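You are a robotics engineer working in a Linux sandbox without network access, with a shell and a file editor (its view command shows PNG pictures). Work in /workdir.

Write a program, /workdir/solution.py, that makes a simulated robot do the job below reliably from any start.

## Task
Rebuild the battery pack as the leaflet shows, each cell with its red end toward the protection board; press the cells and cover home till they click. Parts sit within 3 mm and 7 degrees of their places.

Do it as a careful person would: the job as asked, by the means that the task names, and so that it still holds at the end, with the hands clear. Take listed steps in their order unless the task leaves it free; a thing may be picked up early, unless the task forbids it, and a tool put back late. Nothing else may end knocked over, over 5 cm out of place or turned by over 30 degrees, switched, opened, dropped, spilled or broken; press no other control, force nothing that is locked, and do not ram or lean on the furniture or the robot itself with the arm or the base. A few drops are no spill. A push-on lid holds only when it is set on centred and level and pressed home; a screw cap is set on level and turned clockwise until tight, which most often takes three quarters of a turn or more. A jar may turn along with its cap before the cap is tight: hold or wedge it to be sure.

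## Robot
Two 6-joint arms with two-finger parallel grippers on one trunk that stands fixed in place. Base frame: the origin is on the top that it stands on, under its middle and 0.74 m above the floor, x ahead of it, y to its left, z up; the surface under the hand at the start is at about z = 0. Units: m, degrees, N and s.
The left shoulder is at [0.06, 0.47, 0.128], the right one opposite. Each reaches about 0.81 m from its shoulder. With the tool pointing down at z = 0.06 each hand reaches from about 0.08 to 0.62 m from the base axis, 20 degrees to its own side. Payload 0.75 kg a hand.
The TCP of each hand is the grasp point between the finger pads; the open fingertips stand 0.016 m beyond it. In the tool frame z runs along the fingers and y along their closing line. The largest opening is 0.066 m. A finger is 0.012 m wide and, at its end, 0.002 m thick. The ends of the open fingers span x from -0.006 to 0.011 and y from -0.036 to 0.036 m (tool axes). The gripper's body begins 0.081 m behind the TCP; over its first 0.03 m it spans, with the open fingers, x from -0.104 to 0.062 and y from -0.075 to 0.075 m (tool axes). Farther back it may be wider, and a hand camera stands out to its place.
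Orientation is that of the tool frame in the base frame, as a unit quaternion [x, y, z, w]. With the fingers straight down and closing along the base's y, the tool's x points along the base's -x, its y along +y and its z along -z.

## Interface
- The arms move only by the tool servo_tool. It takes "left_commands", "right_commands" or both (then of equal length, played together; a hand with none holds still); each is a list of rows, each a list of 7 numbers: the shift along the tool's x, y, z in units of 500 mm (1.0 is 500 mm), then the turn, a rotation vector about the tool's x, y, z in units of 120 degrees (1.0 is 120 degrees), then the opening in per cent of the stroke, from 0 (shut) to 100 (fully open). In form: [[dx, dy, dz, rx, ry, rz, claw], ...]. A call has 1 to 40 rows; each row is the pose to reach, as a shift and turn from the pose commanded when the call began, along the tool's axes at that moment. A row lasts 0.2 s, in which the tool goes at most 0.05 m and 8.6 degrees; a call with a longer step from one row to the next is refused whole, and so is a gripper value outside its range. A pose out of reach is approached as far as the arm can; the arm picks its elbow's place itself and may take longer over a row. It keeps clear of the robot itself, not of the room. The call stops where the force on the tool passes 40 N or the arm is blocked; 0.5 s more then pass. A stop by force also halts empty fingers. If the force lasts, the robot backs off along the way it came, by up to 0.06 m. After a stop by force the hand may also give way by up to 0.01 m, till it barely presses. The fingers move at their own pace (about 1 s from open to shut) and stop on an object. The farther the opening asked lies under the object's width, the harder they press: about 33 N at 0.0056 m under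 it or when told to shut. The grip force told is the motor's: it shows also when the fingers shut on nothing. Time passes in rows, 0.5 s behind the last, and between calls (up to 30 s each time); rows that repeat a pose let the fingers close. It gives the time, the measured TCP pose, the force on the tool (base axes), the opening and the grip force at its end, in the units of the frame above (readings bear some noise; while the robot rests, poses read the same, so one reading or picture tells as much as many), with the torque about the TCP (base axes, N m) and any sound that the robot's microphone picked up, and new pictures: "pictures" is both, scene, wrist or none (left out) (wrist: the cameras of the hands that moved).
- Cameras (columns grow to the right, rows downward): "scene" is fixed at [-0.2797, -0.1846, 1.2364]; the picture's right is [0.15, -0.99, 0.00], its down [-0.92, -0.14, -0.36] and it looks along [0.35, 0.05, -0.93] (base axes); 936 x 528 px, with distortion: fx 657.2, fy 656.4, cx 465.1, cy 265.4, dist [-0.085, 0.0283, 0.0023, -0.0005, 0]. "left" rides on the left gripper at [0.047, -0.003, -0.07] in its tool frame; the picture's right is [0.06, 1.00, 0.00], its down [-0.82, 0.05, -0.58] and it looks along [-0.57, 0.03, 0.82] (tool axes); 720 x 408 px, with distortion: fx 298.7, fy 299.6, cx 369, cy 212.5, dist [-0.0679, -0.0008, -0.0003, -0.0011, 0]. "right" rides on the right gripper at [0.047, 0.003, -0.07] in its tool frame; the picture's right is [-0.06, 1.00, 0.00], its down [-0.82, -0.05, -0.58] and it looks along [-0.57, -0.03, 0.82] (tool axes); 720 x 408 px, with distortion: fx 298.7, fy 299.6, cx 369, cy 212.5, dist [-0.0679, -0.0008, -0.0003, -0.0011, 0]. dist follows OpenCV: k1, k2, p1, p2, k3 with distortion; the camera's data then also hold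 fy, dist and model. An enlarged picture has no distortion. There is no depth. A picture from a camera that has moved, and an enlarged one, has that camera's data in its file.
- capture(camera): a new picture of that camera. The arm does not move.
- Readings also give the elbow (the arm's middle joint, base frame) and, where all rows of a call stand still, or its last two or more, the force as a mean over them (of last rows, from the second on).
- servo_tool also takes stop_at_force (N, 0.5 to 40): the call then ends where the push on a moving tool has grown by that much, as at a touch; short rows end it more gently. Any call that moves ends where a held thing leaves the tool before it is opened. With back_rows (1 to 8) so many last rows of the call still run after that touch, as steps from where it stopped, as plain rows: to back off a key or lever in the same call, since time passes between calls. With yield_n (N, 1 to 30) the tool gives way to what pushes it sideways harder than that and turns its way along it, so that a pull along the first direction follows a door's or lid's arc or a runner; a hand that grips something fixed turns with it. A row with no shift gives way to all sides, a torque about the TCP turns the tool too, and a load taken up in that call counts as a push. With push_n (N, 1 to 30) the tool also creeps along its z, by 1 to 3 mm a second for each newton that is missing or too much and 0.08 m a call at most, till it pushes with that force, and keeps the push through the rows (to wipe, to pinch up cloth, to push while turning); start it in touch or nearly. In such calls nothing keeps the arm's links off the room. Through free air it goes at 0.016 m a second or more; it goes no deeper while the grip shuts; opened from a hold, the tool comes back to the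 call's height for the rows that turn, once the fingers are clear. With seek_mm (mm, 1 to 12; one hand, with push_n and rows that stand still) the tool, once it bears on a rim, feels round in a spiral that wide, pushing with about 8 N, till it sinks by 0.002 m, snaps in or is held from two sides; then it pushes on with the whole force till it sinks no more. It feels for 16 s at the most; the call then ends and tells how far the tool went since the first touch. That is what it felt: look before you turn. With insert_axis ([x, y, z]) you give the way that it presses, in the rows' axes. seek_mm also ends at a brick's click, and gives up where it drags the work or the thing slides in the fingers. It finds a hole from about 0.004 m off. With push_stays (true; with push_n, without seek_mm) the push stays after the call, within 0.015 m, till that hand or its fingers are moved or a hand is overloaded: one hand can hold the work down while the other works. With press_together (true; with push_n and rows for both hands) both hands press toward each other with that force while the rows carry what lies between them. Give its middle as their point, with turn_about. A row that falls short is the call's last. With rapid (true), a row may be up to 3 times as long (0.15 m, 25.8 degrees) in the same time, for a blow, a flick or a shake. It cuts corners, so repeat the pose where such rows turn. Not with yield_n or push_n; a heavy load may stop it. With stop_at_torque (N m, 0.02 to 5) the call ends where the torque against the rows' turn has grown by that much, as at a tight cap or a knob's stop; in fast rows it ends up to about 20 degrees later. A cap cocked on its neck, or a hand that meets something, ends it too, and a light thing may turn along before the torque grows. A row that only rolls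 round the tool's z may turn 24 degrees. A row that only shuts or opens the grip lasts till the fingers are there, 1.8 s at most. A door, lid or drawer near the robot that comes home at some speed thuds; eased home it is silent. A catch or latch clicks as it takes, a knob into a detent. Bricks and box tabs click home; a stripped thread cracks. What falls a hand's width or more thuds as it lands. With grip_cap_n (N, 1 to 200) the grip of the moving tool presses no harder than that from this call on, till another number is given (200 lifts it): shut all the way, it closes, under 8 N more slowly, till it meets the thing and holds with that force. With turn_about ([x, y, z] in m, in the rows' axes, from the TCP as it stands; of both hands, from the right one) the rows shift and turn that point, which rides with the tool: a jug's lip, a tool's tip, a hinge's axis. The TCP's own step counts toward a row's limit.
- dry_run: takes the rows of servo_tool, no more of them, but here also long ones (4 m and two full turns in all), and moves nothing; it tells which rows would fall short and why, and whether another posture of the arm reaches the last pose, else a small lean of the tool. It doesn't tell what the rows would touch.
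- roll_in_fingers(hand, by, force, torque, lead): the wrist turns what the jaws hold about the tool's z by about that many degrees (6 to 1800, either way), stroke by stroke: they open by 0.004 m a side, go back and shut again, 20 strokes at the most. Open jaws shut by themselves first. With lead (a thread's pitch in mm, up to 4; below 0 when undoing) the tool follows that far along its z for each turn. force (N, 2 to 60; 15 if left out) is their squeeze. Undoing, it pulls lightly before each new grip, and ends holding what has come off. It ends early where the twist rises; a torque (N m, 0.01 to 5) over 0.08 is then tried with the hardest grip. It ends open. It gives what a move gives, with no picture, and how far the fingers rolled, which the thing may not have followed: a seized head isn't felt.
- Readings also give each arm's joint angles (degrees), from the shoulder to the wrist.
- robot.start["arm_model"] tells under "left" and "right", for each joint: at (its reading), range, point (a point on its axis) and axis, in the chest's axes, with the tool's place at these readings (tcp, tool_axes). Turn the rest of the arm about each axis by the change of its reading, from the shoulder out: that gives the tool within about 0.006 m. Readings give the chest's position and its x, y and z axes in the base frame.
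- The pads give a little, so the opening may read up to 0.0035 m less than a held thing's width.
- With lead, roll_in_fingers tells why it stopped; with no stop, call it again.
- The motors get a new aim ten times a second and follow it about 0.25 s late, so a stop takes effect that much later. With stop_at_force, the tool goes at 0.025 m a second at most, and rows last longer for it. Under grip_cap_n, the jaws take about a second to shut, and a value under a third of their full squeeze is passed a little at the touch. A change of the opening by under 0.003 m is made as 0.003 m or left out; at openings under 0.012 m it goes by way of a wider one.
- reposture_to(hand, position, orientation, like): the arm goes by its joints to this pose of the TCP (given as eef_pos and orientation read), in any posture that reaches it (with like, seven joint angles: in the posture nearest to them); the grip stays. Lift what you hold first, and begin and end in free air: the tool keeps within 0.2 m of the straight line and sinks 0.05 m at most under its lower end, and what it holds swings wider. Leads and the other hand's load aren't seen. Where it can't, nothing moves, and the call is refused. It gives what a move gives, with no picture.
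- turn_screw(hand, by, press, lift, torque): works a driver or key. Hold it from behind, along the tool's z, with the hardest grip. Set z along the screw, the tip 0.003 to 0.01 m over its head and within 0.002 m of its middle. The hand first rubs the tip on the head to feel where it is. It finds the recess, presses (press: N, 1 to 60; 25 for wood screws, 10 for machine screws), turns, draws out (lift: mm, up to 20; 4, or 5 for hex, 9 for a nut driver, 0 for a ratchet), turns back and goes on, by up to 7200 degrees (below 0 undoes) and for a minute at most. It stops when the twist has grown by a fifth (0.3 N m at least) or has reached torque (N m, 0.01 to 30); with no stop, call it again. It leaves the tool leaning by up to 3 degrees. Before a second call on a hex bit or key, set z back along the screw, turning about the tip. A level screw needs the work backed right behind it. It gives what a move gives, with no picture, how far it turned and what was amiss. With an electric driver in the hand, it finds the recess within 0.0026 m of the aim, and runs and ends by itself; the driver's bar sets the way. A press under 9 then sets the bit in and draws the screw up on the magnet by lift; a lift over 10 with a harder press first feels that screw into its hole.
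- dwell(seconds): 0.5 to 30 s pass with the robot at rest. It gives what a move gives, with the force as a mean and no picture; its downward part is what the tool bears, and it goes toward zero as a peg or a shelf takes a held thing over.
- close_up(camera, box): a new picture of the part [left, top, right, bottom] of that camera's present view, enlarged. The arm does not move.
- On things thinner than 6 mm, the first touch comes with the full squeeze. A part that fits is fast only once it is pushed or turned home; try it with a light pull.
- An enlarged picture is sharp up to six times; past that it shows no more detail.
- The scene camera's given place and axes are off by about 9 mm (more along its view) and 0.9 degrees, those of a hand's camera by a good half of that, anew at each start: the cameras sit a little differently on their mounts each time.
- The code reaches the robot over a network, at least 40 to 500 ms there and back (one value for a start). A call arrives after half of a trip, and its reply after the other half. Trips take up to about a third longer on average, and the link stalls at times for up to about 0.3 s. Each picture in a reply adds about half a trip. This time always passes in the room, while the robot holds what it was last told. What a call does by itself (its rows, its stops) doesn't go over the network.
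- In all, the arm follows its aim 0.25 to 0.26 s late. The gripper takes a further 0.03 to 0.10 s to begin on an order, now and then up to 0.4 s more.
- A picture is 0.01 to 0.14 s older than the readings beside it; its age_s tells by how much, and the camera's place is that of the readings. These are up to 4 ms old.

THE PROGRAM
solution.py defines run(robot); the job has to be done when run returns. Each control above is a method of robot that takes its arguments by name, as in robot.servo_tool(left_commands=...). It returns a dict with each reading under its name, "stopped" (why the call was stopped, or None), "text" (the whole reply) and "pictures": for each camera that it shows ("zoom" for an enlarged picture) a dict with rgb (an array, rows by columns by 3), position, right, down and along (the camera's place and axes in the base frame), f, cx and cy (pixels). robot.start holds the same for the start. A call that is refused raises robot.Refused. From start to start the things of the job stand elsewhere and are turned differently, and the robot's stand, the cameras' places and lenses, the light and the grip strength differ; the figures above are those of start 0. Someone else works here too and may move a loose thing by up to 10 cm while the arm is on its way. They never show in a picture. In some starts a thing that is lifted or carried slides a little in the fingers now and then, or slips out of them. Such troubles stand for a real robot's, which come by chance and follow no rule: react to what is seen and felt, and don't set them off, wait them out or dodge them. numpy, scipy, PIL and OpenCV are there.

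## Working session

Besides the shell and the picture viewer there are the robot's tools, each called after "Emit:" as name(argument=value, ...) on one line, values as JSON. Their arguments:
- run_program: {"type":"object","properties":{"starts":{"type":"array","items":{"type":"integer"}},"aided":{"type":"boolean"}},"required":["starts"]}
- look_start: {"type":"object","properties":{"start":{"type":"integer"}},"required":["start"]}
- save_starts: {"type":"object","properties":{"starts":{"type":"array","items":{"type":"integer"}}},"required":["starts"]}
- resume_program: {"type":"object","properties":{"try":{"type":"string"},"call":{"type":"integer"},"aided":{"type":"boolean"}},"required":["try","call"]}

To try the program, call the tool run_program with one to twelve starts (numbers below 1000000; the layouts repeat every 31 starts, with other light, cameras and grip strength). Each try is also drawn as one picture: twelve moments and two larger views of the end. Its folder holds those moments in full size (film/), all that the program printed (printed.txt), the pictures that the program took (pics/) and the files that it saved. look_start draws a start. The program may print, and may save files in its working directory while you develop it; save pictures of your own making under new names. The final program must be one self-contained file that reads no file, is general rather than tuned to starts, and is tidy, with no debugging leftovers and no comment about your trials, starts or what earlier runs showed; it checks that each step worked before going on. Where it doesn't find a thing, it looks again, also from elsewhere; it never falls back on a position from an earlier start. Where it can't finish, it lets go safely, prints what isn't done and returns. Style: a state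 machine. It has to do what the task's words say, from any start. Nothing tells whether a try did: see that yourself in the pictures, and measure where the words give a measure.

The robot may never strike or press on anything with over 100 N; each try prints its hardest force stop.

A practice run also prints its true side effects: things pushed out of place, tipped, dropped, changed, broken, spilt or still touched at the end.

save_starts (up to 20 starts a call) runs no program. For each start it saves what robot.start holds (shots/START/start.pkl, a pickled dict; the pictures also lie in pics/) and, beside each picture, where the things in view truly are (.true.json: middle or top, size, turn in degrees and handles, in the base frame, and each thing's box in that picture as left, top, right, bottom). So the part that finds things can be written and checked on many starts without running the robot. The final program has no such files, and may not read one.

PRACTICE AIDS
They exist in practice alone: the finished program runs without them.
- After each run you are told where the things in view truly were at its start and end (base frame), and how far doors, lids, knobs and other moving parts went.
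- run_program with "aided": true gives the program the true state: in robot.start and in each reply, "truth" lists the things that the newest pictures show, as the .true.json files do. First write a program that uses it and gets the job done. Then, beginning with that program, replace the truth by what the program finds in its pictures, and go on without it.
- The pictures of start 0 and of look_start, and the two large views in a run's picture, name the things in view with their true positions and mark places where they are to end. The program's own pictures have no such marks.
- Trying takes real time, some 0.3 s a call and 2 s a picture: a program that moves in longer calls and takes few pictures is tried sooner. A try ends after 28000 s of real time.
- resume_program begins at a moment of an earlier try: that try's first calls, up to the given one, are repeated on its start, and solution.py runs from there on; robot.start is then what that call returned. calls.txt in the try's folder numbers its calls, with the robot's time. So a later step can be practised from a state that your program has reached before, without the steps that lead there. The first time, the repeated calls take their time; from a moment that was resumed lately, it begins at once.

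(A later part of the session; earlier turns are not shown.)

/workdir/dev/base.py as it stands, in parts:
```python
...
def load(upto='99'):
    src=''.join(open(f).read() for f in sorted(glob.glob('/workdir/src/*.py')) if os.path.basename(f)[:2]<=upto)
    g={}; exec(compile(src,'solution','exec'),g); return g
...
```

Emit:
run_program(starts=[750026,750028,750029,750030,750031,750032,750041,750042,750044], aided=false)

```text
start 750026: the program ran to its end; ended at 607 s after 338 calls; force stops 0; side effects: none; picture: runs/056_start750026/film.png
truly, at the start (base frame, m): green protection board middle [0.28, -0.251, 0.01], turned 119.0 degrees; green cell middle [0.17, 0.144, 0.014], turned -85.0 degrees; green cell middle [0.201, 0.05, 0.015], turned 90.0 degrees; green cell middle [0.086, -0.006, 0.009], turned -102.0 degrees; green cell middle [0.201, -0.15, 0.015], turned 90.0 degrees; green cell middle [0.283, 0.18, 0.015], turned 90.0 degrees; green cell middle [0.361, 0.171, 0.014], turned 15.0 degrees; battery cover middle [0.371, -0.02, 0.014], turned -90.0 degrees; battery shell middle [0.283, 0.0, 0.019], turned -90.0 degrees; beige kit board middle [0.283, 0.0, 0.006], turned -90.0 degrees; battery leaflet middle [0.526, 0.002, 0.133], turned -91.0 degrees; grey tray middle [0.388, 0.375, 0.02], turned -90.0 degrees; yellow cloth middle [0.396, 0.397, 0.023], its own corners [[0.417, 0.285, 0.005], [0.427, 0.399, 0.005], [0.317, 0.472, 0.005], [0.451, 0.364, 0.005]], 21% lying open
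truly, at the end (base frame, m): green protection board middle [0.283, -0.104, 0.028], turned 90.0 degrees; green cell middle [0.298, 0.082, 0.026], turned -90.0 degrees; green cell middle [0.268, 0.082, 0.026], turned -89.0 degrees; battery cover middle [0.283, 0.0, 0.029], turned -90.0 degrees; yellow cloth middle [0.396, 0.397, 0.023], its own corners [[0.417, 0.285, 0.005], [0.427, 0.399, 0.005], [0.317, 0.472, 0.005], [0.451, 0.364, 0.005]], 21% lying open; grey tray middle [0.388, 0.375, 0.02], turned -90.0 degrees
The pack is assembled.

start 750028: the program ran to its end; ended at 541 s after 331 calls; force stops 0; side effects: none; picture: runs/056_start750028/film.png
truly, at the start (base frame, m): green protection board middle [0.262, -0.301, 0.015], turned 156.0 degrees; green cell middle [0.15, 0.022, 0.009], turned 82.0 degrees; green cell middle [0.201, -0.05, 0.015], turned 90.0 degrees; green cell middle [0.2, -0.129, 0.016], turned 73.0 degrees; green cell middle [0.173, -0.27, 0.014], turned 34.0 degrees; green cell middle [0.269, 0.088, 0.014], turned 164.0 degrees; green cell middle [0.375, 0.079, 0.014], turned -3.0 degrees; battery cover middle [0.371, -0.12, 0.014], turned -90.0 degrees; battery shell middle [0.283, -0.1, 0.019], turned -90.0 degrees; beige kit board middle [0.283, -0.1, 0.006], turned -90.0 degrees; battery leaflet middle [0.528, -0.1, 0.133], turned -90.0 degrees; grey tray middle [0.388, 0.275, 0.02], turned -90.0 degrees; yellow cloth middle [0.396, 0.296, 0.023], its own corners [[0.417, 0.185, 0.005], [0.427, 0.299, 0.005], [0.317, 0.372, 0.005], [0.451, 0.264, 0.005]], 21% lying open
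truly, at the end (base frame, m): green protection board middle [0.283, -0.204, 0.028], turned 90.0 degrees; green cell middle [0.268, -0.018, 0.026], turned -90.0 degrees; green cell middle [0.298, -0.156, 0.026], turned -90.0 degrees; green cell middle [0.268, -0.156, 0.026], turned -89.0 degrees; green cell middle [0.298, -0.087, 0.026], turned -90.0 degrees; green cell middle [0.268, -0.087, 0.026], turned -90.0 degrees; green cell middle [0.298, -0.018, 0.026], turned -90.0 degrees; battery cover middle [0.283, -0.1, 0.029], turned -90.0 degrees; yellow cloth middle [0.396, 0.296, 0.023], its own corners [[0.417, 0.185, 0.005], [0.427, 0.299, 0.005], [0.317, 0.372, 0.005], [0.451, 0.264, 0.005]], 21% lying open; grey tray middle [0.388, 0.275, 0.02], turned -90.0 degrees; battery shell middle [0.283, -0.1, 0.019], turned -90.0 degrees
The pack is assembled.

start 750029: the program ran to its end; ended at 525 s after 316 calls; force stops 0; side effects: none; picture: runs/056_start750029/film.png
truly, at the start (base frame, m): green protection board middle [0.102, -0.186, 0.01], turned -78.0 degrees; green cell middle [0.097, 0.216, 0.016], turned 52.0 degrees; green cell middle [0.049, 0.14, 0.009], turned -94.0 degrees; green cell middle [0.068, 0.068, 0.015], turned 12.0 degrees; green cell middle [0.102, -0.114, 0.015], turned 81.0 degrees; green cell middle [0.216, 0.241, 0.014], turned 86.0 degrees; green cell middle [0.283, 0.264, 0.014], turned 175.0 degrees; battery cover middle [0.271, 0.03, 0.014], turned -90.0 degrees; battery leaflet middle [0.428, 0.05, 0.133], turned -90.0 degrees; battery shell middle [0.183, 0.05, 0.019], turned -90.0 degrees; beige kit board middle [0.183, 0.05, 0.006], turned -90.0 degrees; grey tray middle [0.288, 0.425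, 0.02], turned -90.0 degrees; yellow cloth middle [0.296, 0.446, 0.023], its own corners [[0.317, 0.335, 0.005], [0.327, 0.449, 0.005], [0.217, 0.522, 0.005], [0.351, 0.414, 0.005]], 21% lying open
truly, at the end (base frame, m): green protection board middle [0.183, -0.054, 0.028], turned -90.0 degrees; green cell middle [0.198, 0.063, 0.026], turned -90.0 degrees; green cell middle [0.198, -0.006, 0.026], turned -91.0 degrees; battery cover middle [0.183, 0.05, 0.029], turned -90.0 degrees; yellow cloth middle [0.296, 0.446, 0.023], its own corners [[0.317, 0.335, 0.005], [0.327, 0.449, 0.005], [0.217, 0.522, 0.005], [0.351, 0.414, 0.005]], 21% lying open; grey tray middle [0.288, 0.425, 0.02], turned -90.0 degrees
The pack is assembled.

start 750030: the program ran to its end; ended at 708 s after 353 calls; force stops 0; side effects: none; picture: runs/056_start750030/film.png
truly, at the start (base frame, m): green protection board middle [0.227, -0.291, 0.01], turned -57.0 degrees; green cell middle [0.129, 0.02, 0.009], turned -81.0 degrees; green cell middle [0.201, 0.0, 0.015], turned 90.0 degrees; green cell middle [0.202, -0.102, 0.014], turned -141.0 degrees; green cell middle [0.2, -0.181, 0.015], turned 72.0 degrees; green cell middle [0.275, 0.145, 0.016], turned 25.0 degrees; green cell middle [0.358, 0.13, 0.015], turned -90.0 degrees; battery cover middle [0.371, -0.07, 0.014], turned -90.0 degrees; battery shell middle [0.283, -0.05, 0.019], turned -90.0 degrees; beige kit board middle [0.283, -0.05, 0.006], turned -90.0 degrees; battery leaflet middle [0.52, -0.078, 0.133], turned -91.0 degrees; grey tray middle [0.388, 0.325, 0.02], turned -90.0 degrees; yellow cloth middle [0.396, 0.346, 0.023], its own corners [[0.417, 0.235, 0.005], [0.427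, 0.349, 0.005], [0.317, 0.422, 0.005], [0.451, 0.314, 0.005]], 21% lying open
truly, at the end (base frame, m): green protection board middle [0.284, -0.153, 0.028], turned -90.0 degrees; green cell middle [0.298, -0.106, 0.026], turned -90.0 degrees; green cell middle [0.298, -0.037, 0.026], turned -89.0 degrees; green cell middle [0.268, -0.106, 0.026], turned -89.0 degrees; green cell middle [0.268, -0.037, 0.026], turned -90.0 degrees; green cell middle [0.298, 0.032, 0.026], turned -90.0 degrees; battery cover middle [0.283, -0.05, 0.029], turned -90.0 degrees; yellow cloth middle [0.396, 0.346, 0.023], its own corners [[0.417, 0.235, 0.005], [0.427, 0.349, 0.005], [0.317, 0.422, 0.005], [0.451, 0.314, 0.005]], 21% lying open; grey tray middle [0.388, 0.325, 0.02], turned -90.0 degrees
The pack is assembled.

start 750031: the program ran to its end; ended at 632 s after 368 calls; force stops 0; side effects: none; picture: runs/056_start750031/film.png
truly, at the start (base frame, m): green protection board middle [0.293, -0.085, 0.021], turned -90.0 degrees; green cell middle [0.186, 0.195, 0.014], turned 0.0 degrees; green cell middle [0.165, 0.137, 0.014], turned -111.0 degrees; green cell middle [0.201, 0.05, 0.015], turned -90.0 degrees; green cell middle [0.201, -0.05, 0.015], turned 90.0 degrees; green cell middle [0.283, 0.28, 0.015], turned 90.0 degrees; green cell middle [0.36, 0.302, 0.017], turned 32.0 degrees; battery cover middle [0.371, 0.08, 0.014], turned -90.0 degrees; battery shell middle [0.283, 0.1, 0.019], turned -90.0 degrees; beige kit board middle [0.283, 0.1, 0.006], turned -90.0 degrees; battery leaflet middle [0.518, 0.093, 0.133], turned -90.0 degrees; grey tray middle [0.388, 0.475, 0.02], turned -90.0 degrees; yellow cloth middle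 [0.396, 0.497, 0.023], its own corners [[0.417, 0.385, 0.005], [0.427, 0.499, 0.005], [0.317, 0.572, 0.005], [0.451, 0.464, 0.005]], 21% lying open
truly, at the end (base frame, m): green protection board middle [0.284, -0.004, 0.028], turned -90.0 degrees; green cell middle [0.268, 0.182, 0.026], turned -90.0 degrees; green cell middle [0.268, 0.044, 0.026], turned -90.0 degrees; green cell middle [0.298, 0.182, 0.026], turned -90.0 degrees; green cell middle [0.268, 0.113, 0.026], turned -90.0 degrees; green cell middle [0.298, 0.044, 0.026], turned -91.0 degrees; green cell middle [0.298, 0.113, 0.026], turned -90.0 degrees; battery cover middle [0.283, 0.1, 0.029], turned -90.0 degrees; yellow cloth middle [0.396, 0.497, 0.023], its own corners [[0.417, 0.385, 0.005], [0.427, 0.499, 0.005], [0.317, 0.572, 0.005], [0.451, 0.464, 0.005]], 21% lying open; grey tray middle [0.388, 0.475, 0.02], turned -90.0 degrees; battery shell middle [0.283, 0.1, 0.019], turned -90.0 degrees
The pack is assembled.

start 750032: the program ran to its end; ended at 618 s after 364 calls; force stops 0; side effects: none; picture: runs/056_start750032/film.png
truly, at the start (base frame, m): green protection board middle [0.138, -0.126, 0.013], turned -81.0 degrees; green cell middle [0.151, 0.25, 0.015], turned -90.0 degrees; green cell middle [0.087, 0.038, 0.012], turned -20.0 degrees; green cell middle [0.13, 0.007, 0.014], turned 179.0 degrees; green cell middle [0.145, -0.049, 0.014], turned 27.0 degrees; green cell middle [0.233, 0.28, 0.015], turned 90.0 degrees; green cell middle [0.311, 0.287, 0.014], turned 31.0 degrees; battery cover middle [0.321, 0.08, 0.014], turned -90.0 degrees; battery leaflet middle [0.473, 0.09, 0.133], turned -90.0 degrees; battery shell middle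 [0.233, 0.1, 0.019], turned -90.0 degrees; beige kit board middle [0.233, 0.1, 0.006], turned -90.0 degrees; grey tray middle [0.338, 0.475, 0.02], turned -90.0 degrees; yellow cloth middle [0.346, 0.497, 0.023], its own corners [[0.367, 0.385, 0.005], [0.377, 0.499, 0.005], [0.267, 0.572, 0.005], [0.401, 0.464, 0.005]], 21% lying open; netbook leaflet middle [0.539, 0.18, 0.723], turned -90.0 degrees
truly, at the end (base frame, m): green protection board middle [0.233, -0.005, 0.028], turned -90.0 degrees; green cell middle [0.248, 0.182, 0.026], turned -90.0 degrees; green cell middle [0.218, 0.113, 0.026], turned -90.0 degrees; green cell middle [0.218, 0.044, 0.026], turned -90.0 degrees; green cell middle [0.248, 0.113, 0.026], turned -90.0 degrees; green cell middle [0.248, 0.044, 0.026], turned -90.0 degrees; battery cover middle [0.233, 0.1, 0.029], turned -90.0 degrees; yellow cloth middle [0.346, 0.497, 0.023], its own corners [[0.367, 0.385, 0.005], [0.377, 0.499, 0.005], [0.267, 0.572, 0.005], [0.401, 0.464, 0.005]], 21% lying open; grey tray middle [0.338, 0.475, 0.02], turned -90.0 degrees; battery shell middle [0.233, 0.1, 0.019], turned -90.0 degrees
The pack is assembled.

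start 750041: the program ran to its end; ended at 493 s after 298 calls; force stops 0; side effects: none; picture: runs/056_start750041/film.png
truly, at the start (base frame, m): green protection board middle [0.165, -0.312, 0.01], turned 80.0 degrees; green cell middle [0.101, 0.062, 0.013], turned 5.0 degrees; green cell middle [0.073, -0.039, 0.009], turned 115.0 degrees; green cell middle [0.043, -0.089, 0.009], turned 59.0 degrees; green cell middle [0.151, -0.224, 0.016], turned -75.0 degrees; green cell middle [0.233, 0.13, 0.015], turned 90.0 degrees; green cell middle [0.308, 0.13, 0.015], turned -90.0 degrees; battery cover middle [0.321, -0.07, 0.014], turned -90.0 degrees; yellow cloth middle [0.346, 0.346, 0.023], its own corners [[0.367, 0.235, 0.005], [0.377, 0.349, 0.005], [0.267, 0.422, 0.005], [0.401, 0.314, 0.005]], 21% lying open; grey tray middle [0.338, 0.325, 0.02], turned -90.0 degrees; battery leaflet middle [0.478, -0.05, 0.133], turned -90.0 degrees; battery shell middle [0.233, -0.05, 0.019], turned -90.0 degrees; beige kit board middle [0.233, -0.05, 0.006], turned -90.0 degrees
truly, at the end (base frame, m): green protection board middle [0.233, -0.153, 0.028], turned 90.0 degrees; green cell middle [0.248, 0.032, 0.026], turned -90.0 degrees; battery cover middle [0.233, -0.05, 0.029], turned -90.0 degrees; yellow cloth middle [0.346, 0.346, 0.023], its own corners [[0.367, 0.235, 0.005], [0.377, 0.349, 0.005], [0.267, 0.422, 0.005], [0.401, 0.314, 0.005]], 21% lying open; grey tray middle [0.338, 0.325, 0.02], turned -90.0 degrees
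The pack is assembled.

start 750042: the program ran to its end; ended at 731 s after 433 calls; force stops 0; side effects: none; picture: runs/056_start750042/film.png
truly, at the start (base frame, m): green protection board middle [0.3, -0.258, 0.01], turned -150.0 degrees; green cell middle [0.201, 0.15, 0.015], turned -90.0 degrees; green cell middle [0.076, 0.03, 0.009], turned -76.0 degrees; green cell middle [0.084, -0.068, 0.009], turned 90.0 degrees; green cell middle [0.172, -0.15, 0.014], turned 157.0 degrees; green cell middle [0.283, 0.18, 0.015], turned 90.0 degrees; green cell middle [0.396, 0.181, 0.014], turned 76.0 degrees; battery cover middle [0.371, -0.02, 0.014], turned -90.0 degrees; battery shell middle [0.283, 0.0, 0.019], turned -90.0 degrees; beige kit board middle [0.283, 0.0, 0.006], turned -90.0 degrees; battery leaflet middle [0.531, -0.063, 0.133], turned -89.0 degrees; grey tray middle [0.388, 0.375, 0.02], turned -90.0 degrees; yellow cloth middle [0.396, 0.396, 0.023], its own corners [[0.417, 0.285, 0.005], [0.427, 0.399, 0.005], [0.317, 0.472, 0.005], [0.451, 0.364, 0.005]], 21% lying open
truly, at the end (base frame, m): green protection board middle [0.284, -0.103, 0.028], turned -90.0 degrees; green cell middle [0.298, 0.013, 0.026], turned -91.0 degrees; green cell middle [0.268, 0.082, 0.026], turned -90.0 degrees; battery cover middle [0.283, 0.0, 0.029], turned -90.0 degrees; yellow cloth middle [0.396, 0.396, 0.023], its own corners [[0.417, 0.285, 0.005], [0.427, 0.399, 0.005], [0.317, 0.472, 0.005], [0.451, 0.364, 0.005]], 21% lying open; grey tray middle [0.388, 0.375, 0.02], turned -90.0 degrees
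The pack is assembled.

start 750044: the program ran to its end; ended at 629 s after 355 calls; force stops 0; side effects: none; picture: runs/056_start750044/film.png
truly, at the start (base frame, m): green protection board middle [0.105, -0.282, 0.013], turned -176.0 degrees; green cell middle [0.048, 0.086, 0.009], turned 85.0 degrees; green cell middle [0.101, 0.0, 0.015], turned 90.0 degrees; green cell middle [0.071, -0.093, 0.014], turned 101.0 degrees; green cell middle [0.088, -0.201, 0.015], turned 61.0 degrees; green cell middle [0.183, 0.13, 0.015], turned 90.0 degrees; green cell middle [0.258, 0.13, 0.015], turned -90.0 degrees; battery cover middle [0.271, -0.07, 0.014], turned -90.0 degrees; yellow cloth middle [0.296, 0.347, 0.023], its own corners [[0.317, 0.235, 0.005], [0.327, 0.349, 0.005], [0.217, 0.422, 0.005], [0.351, 0.314, 0.005]], 21% lying open; grey tray middle [0.288, 0.325, 0.02], turned -90.0 degrees; battery leaflet middle [0.431, -0.037, 0.133], turned -90.0 degrees; battery shell middle [0.183, -0.05, 0.019], turned -90.0 degrees; beige kit board middle [0.183, -0.05, 0.006], turned -90.0 degrees
truly, at the end (base frame, m): green protection board middle [0.183, -0.153, 0.028], turned -89.0 degrees; battery cover middle [0.183, -0.05, 0.029], turned -90.0 degrees; yellow cloth middle [0.296, 0.347, 0.023], its own corners [[0.317, 0.235, 0.005], [0.327, 0.349, 0.005], [0.217, 0.422, 0.005], [0.351, 0.314, 0.005]], 21% lying open; grey tray middle [0.288, 0.325, 0.02], turned -90.0 degrees
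The pack is assembled.
```

```bash
cd /workdir && python - <<'E'
import cv2, numpy as np, glob, os, json
def cells(im):
    h=cv2.cvtColor(im,cv2.COLOR_BGR2HSV)
    return ((h[...,0]>55)&(h[...,0]<90)&(h[...,1]>60)&(h[...,2]>70)).sum()
tiles=[]
for d in sorted(glob.glob("runs/05[56]_start*")):
    fs=sorted(glob.glob(d+"/pics/*_zoom.png"))[-7:]
    best=max(fs,key=lambda f:cells(cv2.imread(f))*(json.load(open(f[:-4]+".json"))["f"]<260)*(1+0.15*fs.index(f)))
    im=cv2.resize(cv2.imread(best),(480,274)); cv2.putText(im,d[-6:]+" "+os.path.basename(best)[:3],(5,20),0,0.7,(0,255,255),2); tiles.append(im)
tiles.append(np.zeros_like(tiles[0]))
cv2.imwrite("dev/precover.png",np.vstack([np.hstack(tiles[i:i+4]) for i in range(0,20,4)]))
for d in sorted(glob.glob("runs/05[456]_start*")):
    fs=sorted(glob.glob(d+"/pics/*_zoom.json"))
    sc=[os.path.basename(f)[:3] for f in fs if json.load(open(f))["position"][2]>0.7]
    print(d[-6:],len(fs),"scene pics:",sc)
E
```

```text
640154 38 scene pics: ['004', '005', '006']
640157 37 scene pics: ['004', '005', '006']
640163 44 scene pics: ['004', '005', '006', '329']
640169 34 scene pics: []
640170 36 scene pics: []
640171 33 scene pics: ['004', '005', '006']
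640172 41 scene pics: ['004', '005', '006']
640173 35 scene pics: ['004', '005', '006', '292']
640174 35 scene pics: ['004', '005', '006', '109']
640175 34 scene pics: ['005', '006', '007']
640176 42 scene pics: ['004', '005', '006', '176', '379']
640179 38 scene pics: ['005', '006', '007', '082']
750014 33 scene pics: ['004', '005', '006']
750015 42 scene pics: ['004', '005', '006']
750016 34 scene pics: []
750017 33 scene pics: ['003', '004', '005']
750019 36 scene pics: ['004', '005', '006', '064']
750020 34 scene pics: ['005', '006', '007']
750022 33 scene pics: ['004', '005', '006']
750023 38 scene pics: ['004', '005', '006', '084']
750024 33 scene pics: ['003', '004', '005']
750025 38 scene pics: ['004', '005', '006', '220', '228']
750026 39 scene pics: []
750028 33 scene pics: ['005', '006', '007']
750029 34 scene pics: ['004', '005', '006']
750030 36 scene pics: ['004', '005', '006']
750031 43 scene pics: ['004', '005', '006']
750032 41 scene pics: ['004', '005', '006', '310', '316']
750041 33 scene pics: ['003', '004', '005']
750042 63 scene pics: []
750044 34 scene pics: ['003', '004', '005']
```

View /workdir/dev/precover.png

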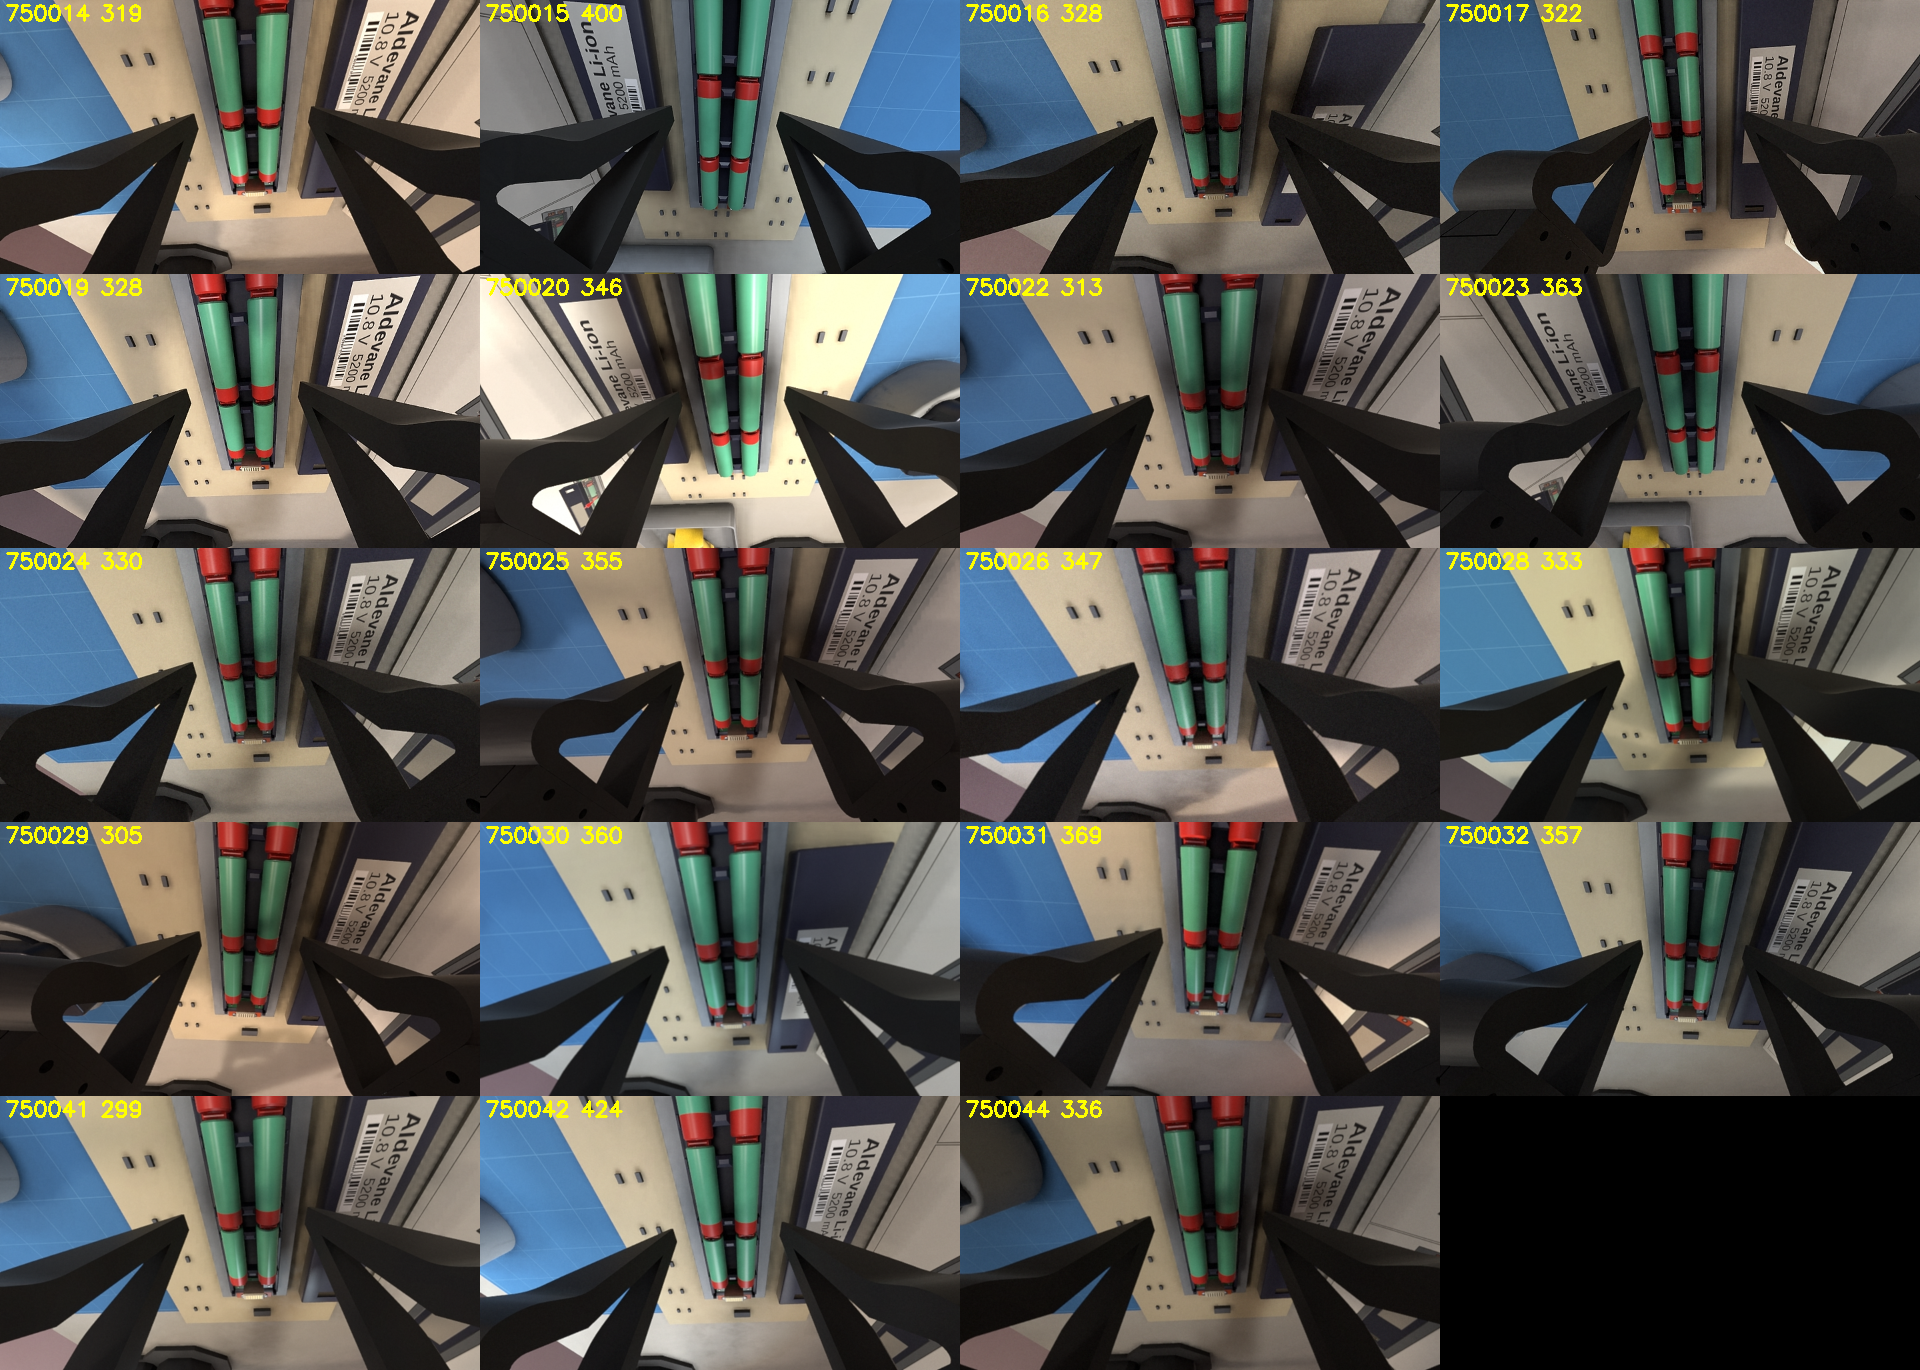

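```bash
cd /workdir && python - <<'E'
import cv2, numpy as np, glob, os, json
ev=[]
for d in sorted(glob.glob("runs/05[456]_start*")):
    fs=sorted(glob.glob(d+"/pics/*_zoom.json"))
    p0=np.array(json.load(open(d+"/pics/000_scene.json"))["position"])
    idx=[i for i,f in enumerate(fs) if np.linalg.norm(np.array(json.load(open(f))["position"])-p0)<0.01 and i>3]
    if idx: print(d[-6:],[os.path.basename(fs[i])[:3] for i in idx])
    for i in idx: ev.append((d,fs,i))
rows=[]
for d,fs,i in ev:
    t=[]
    for k in (i-2,i-1,i,i+1,i+2):
        if k<len(fs):
            im=cv2.resize(cv2.imread(fs[k][:-5]+".png"),(384,220)); cv2.putText(im,d[-6:]+" "+os.path.basename(fs[k])[:3],(5,20),0,0.6,(0,255,255),2)
        else: im=np.zeros((220,384,3),np.uint8)
        t.append(im)
    rows.append(np.hstack(t))
print(len(rows))
for n in range(0,len(rows),6): cv2.imwrite(f"dev/ev{n//6}.png",np.vstack(rows[n:n+6]))
E
```

```text
640163 ['329']
640173 ['292']
640174 ['109']
640176 ['176', '379']
640179 ['082']
750019 ['064']
750023 ['084']
750025 ['220', '228']
750026 ['104', '120']
750032 ['310', '316']
14
```

View /workdir/dev/ev0.png

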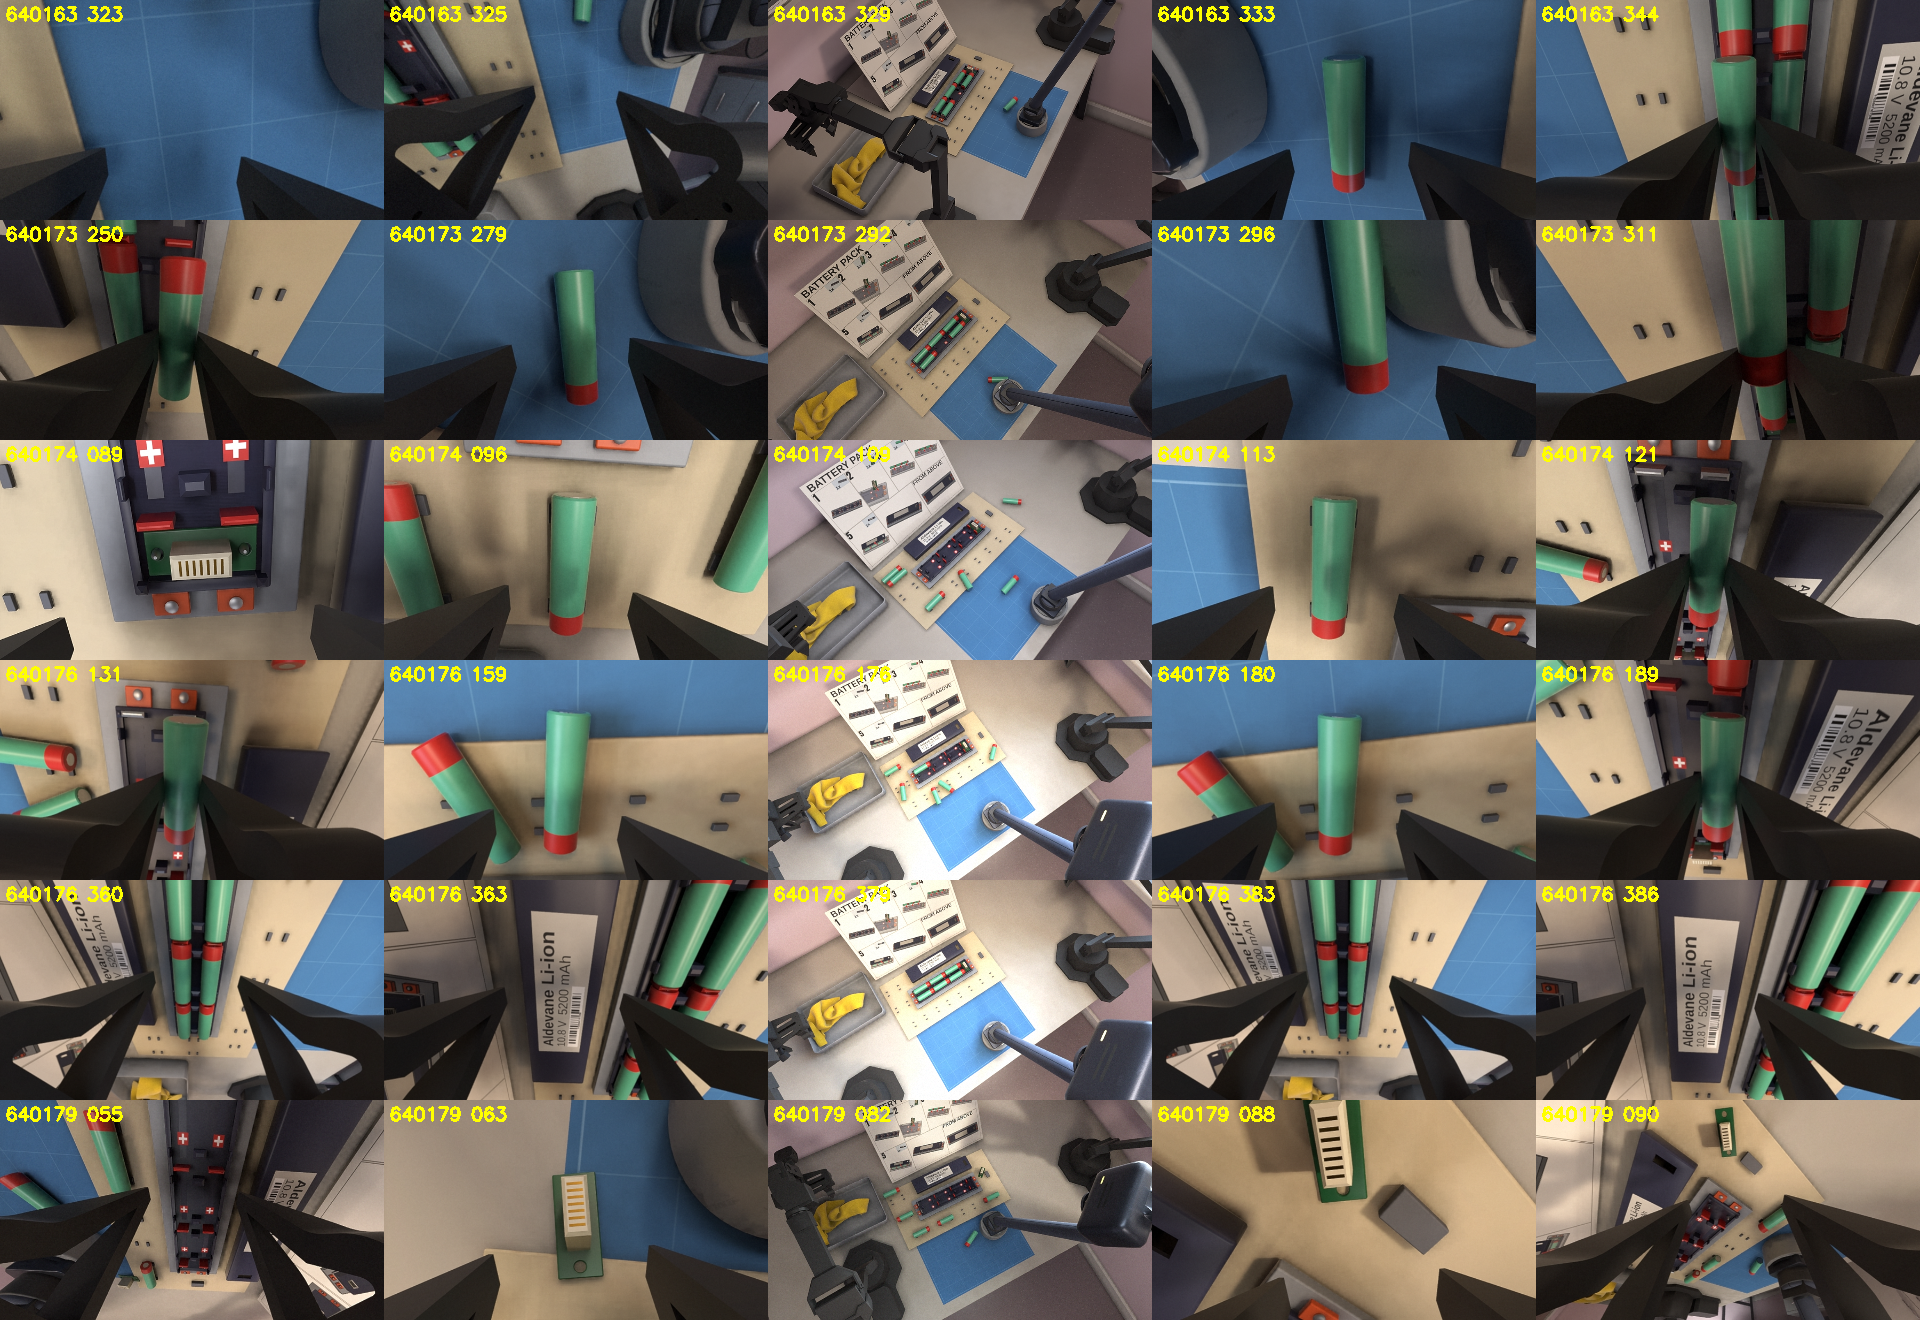

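View /workdir/dev/ev1.png

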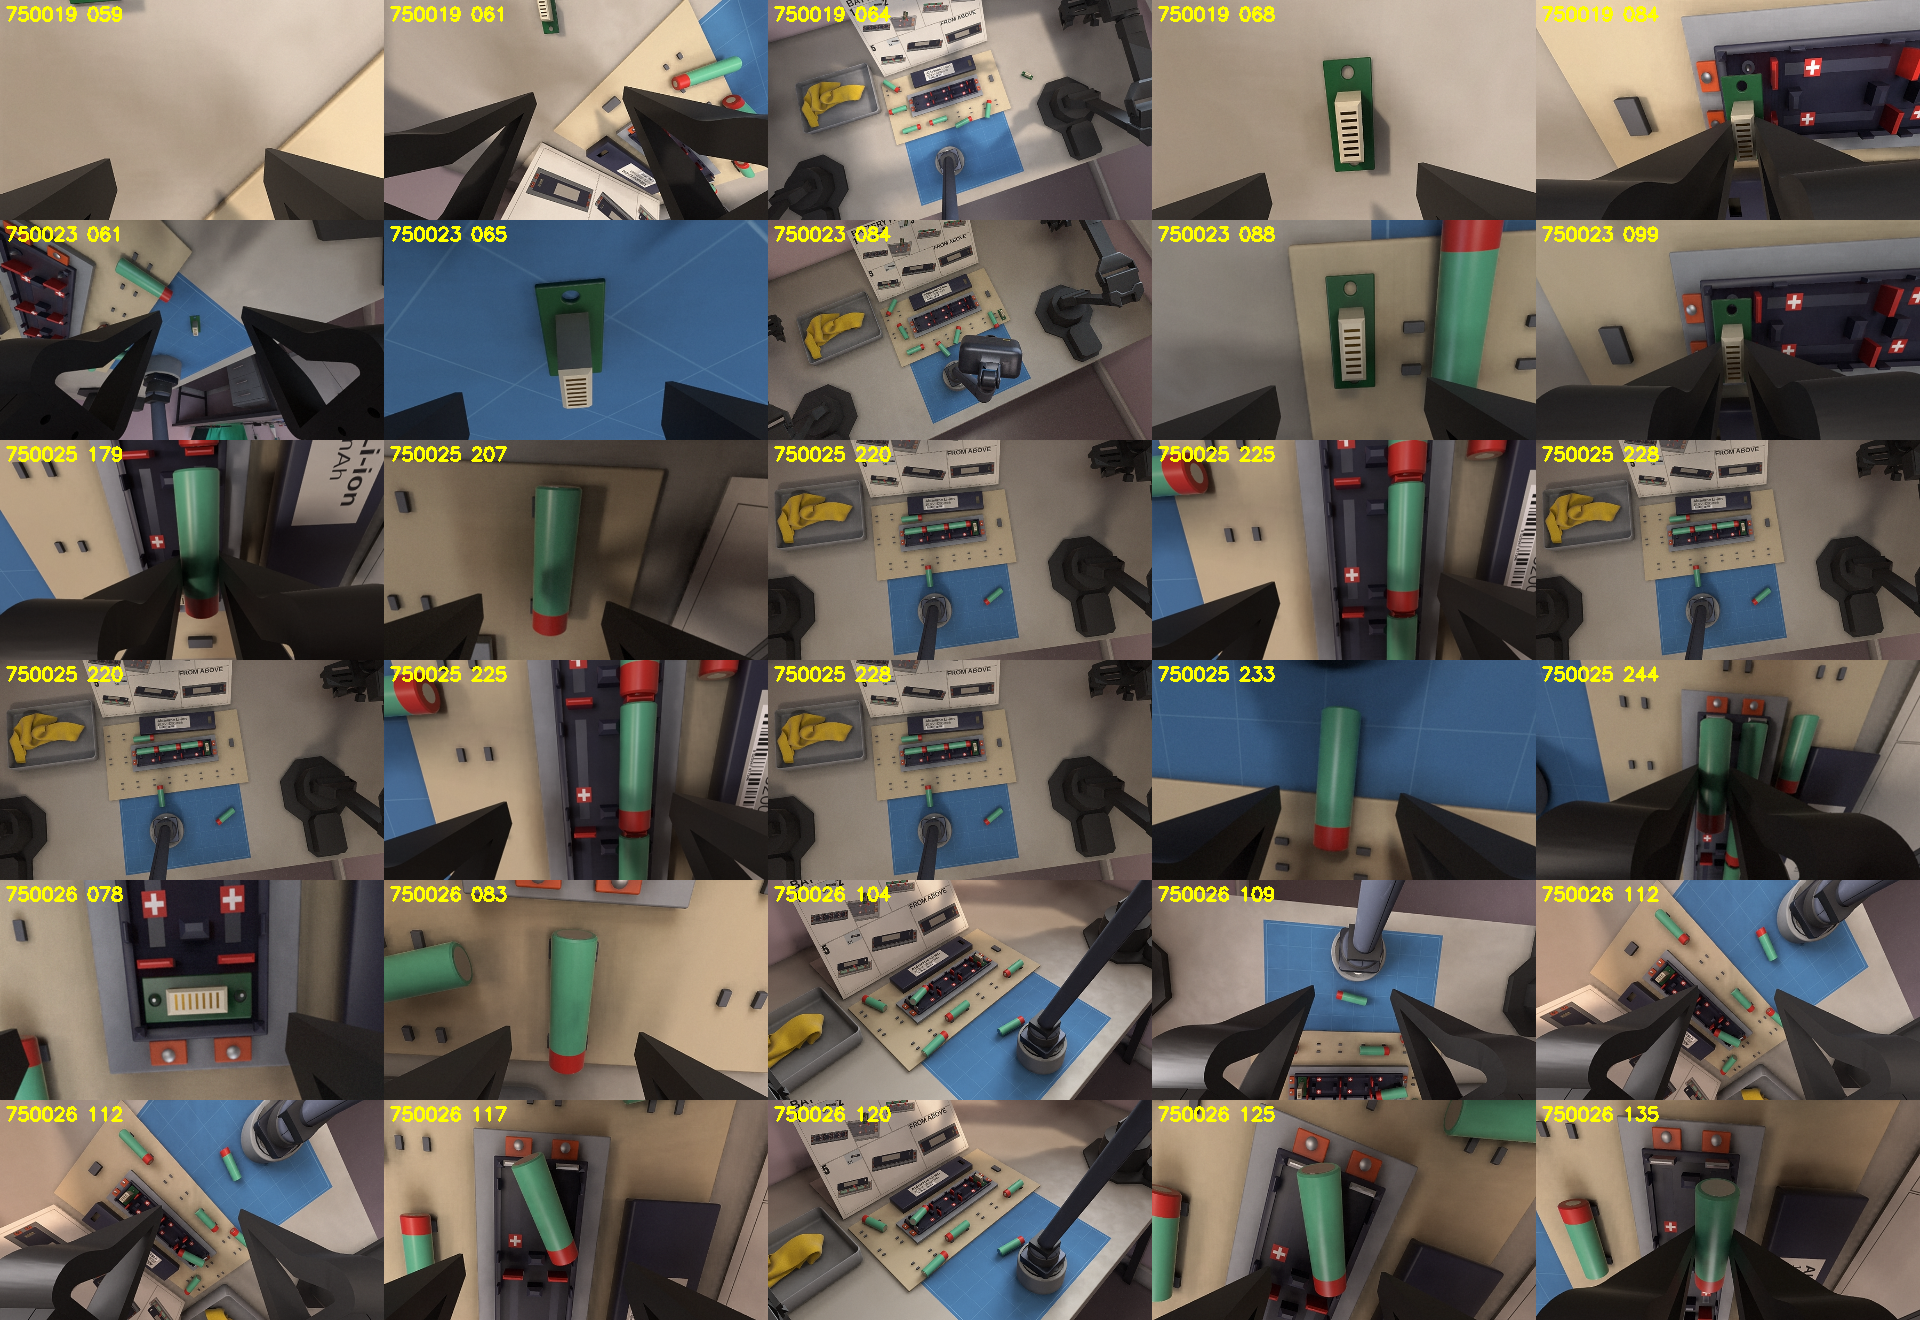

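```bash
cd /workdir && python - <<'E'
import cv2, numpy as np, glob, os, json
for s,run in (("750042","056"),("750015","055")):
    fs=sorted(glob.glob(f"runs/{run}_start{s}/pics/*_zoom.png"))
    t=[]
    for f in fs:
        im=cv2.resize(cv2.imread(f),(240,137)); cv2.putText(im,os.path.basename(f)[:3],(5,16),0,0.5,(0,255,255),2); t.append(im)
    while len(t)%8: t.append(np.zeros_like(t[0]))
    cv2.imwrite(f"dev/all{s}.png",np.vstack([np.hstack(t[i:i+8]) for i in range(0,len(t),8)]))
E
```

```text
(no output)
```

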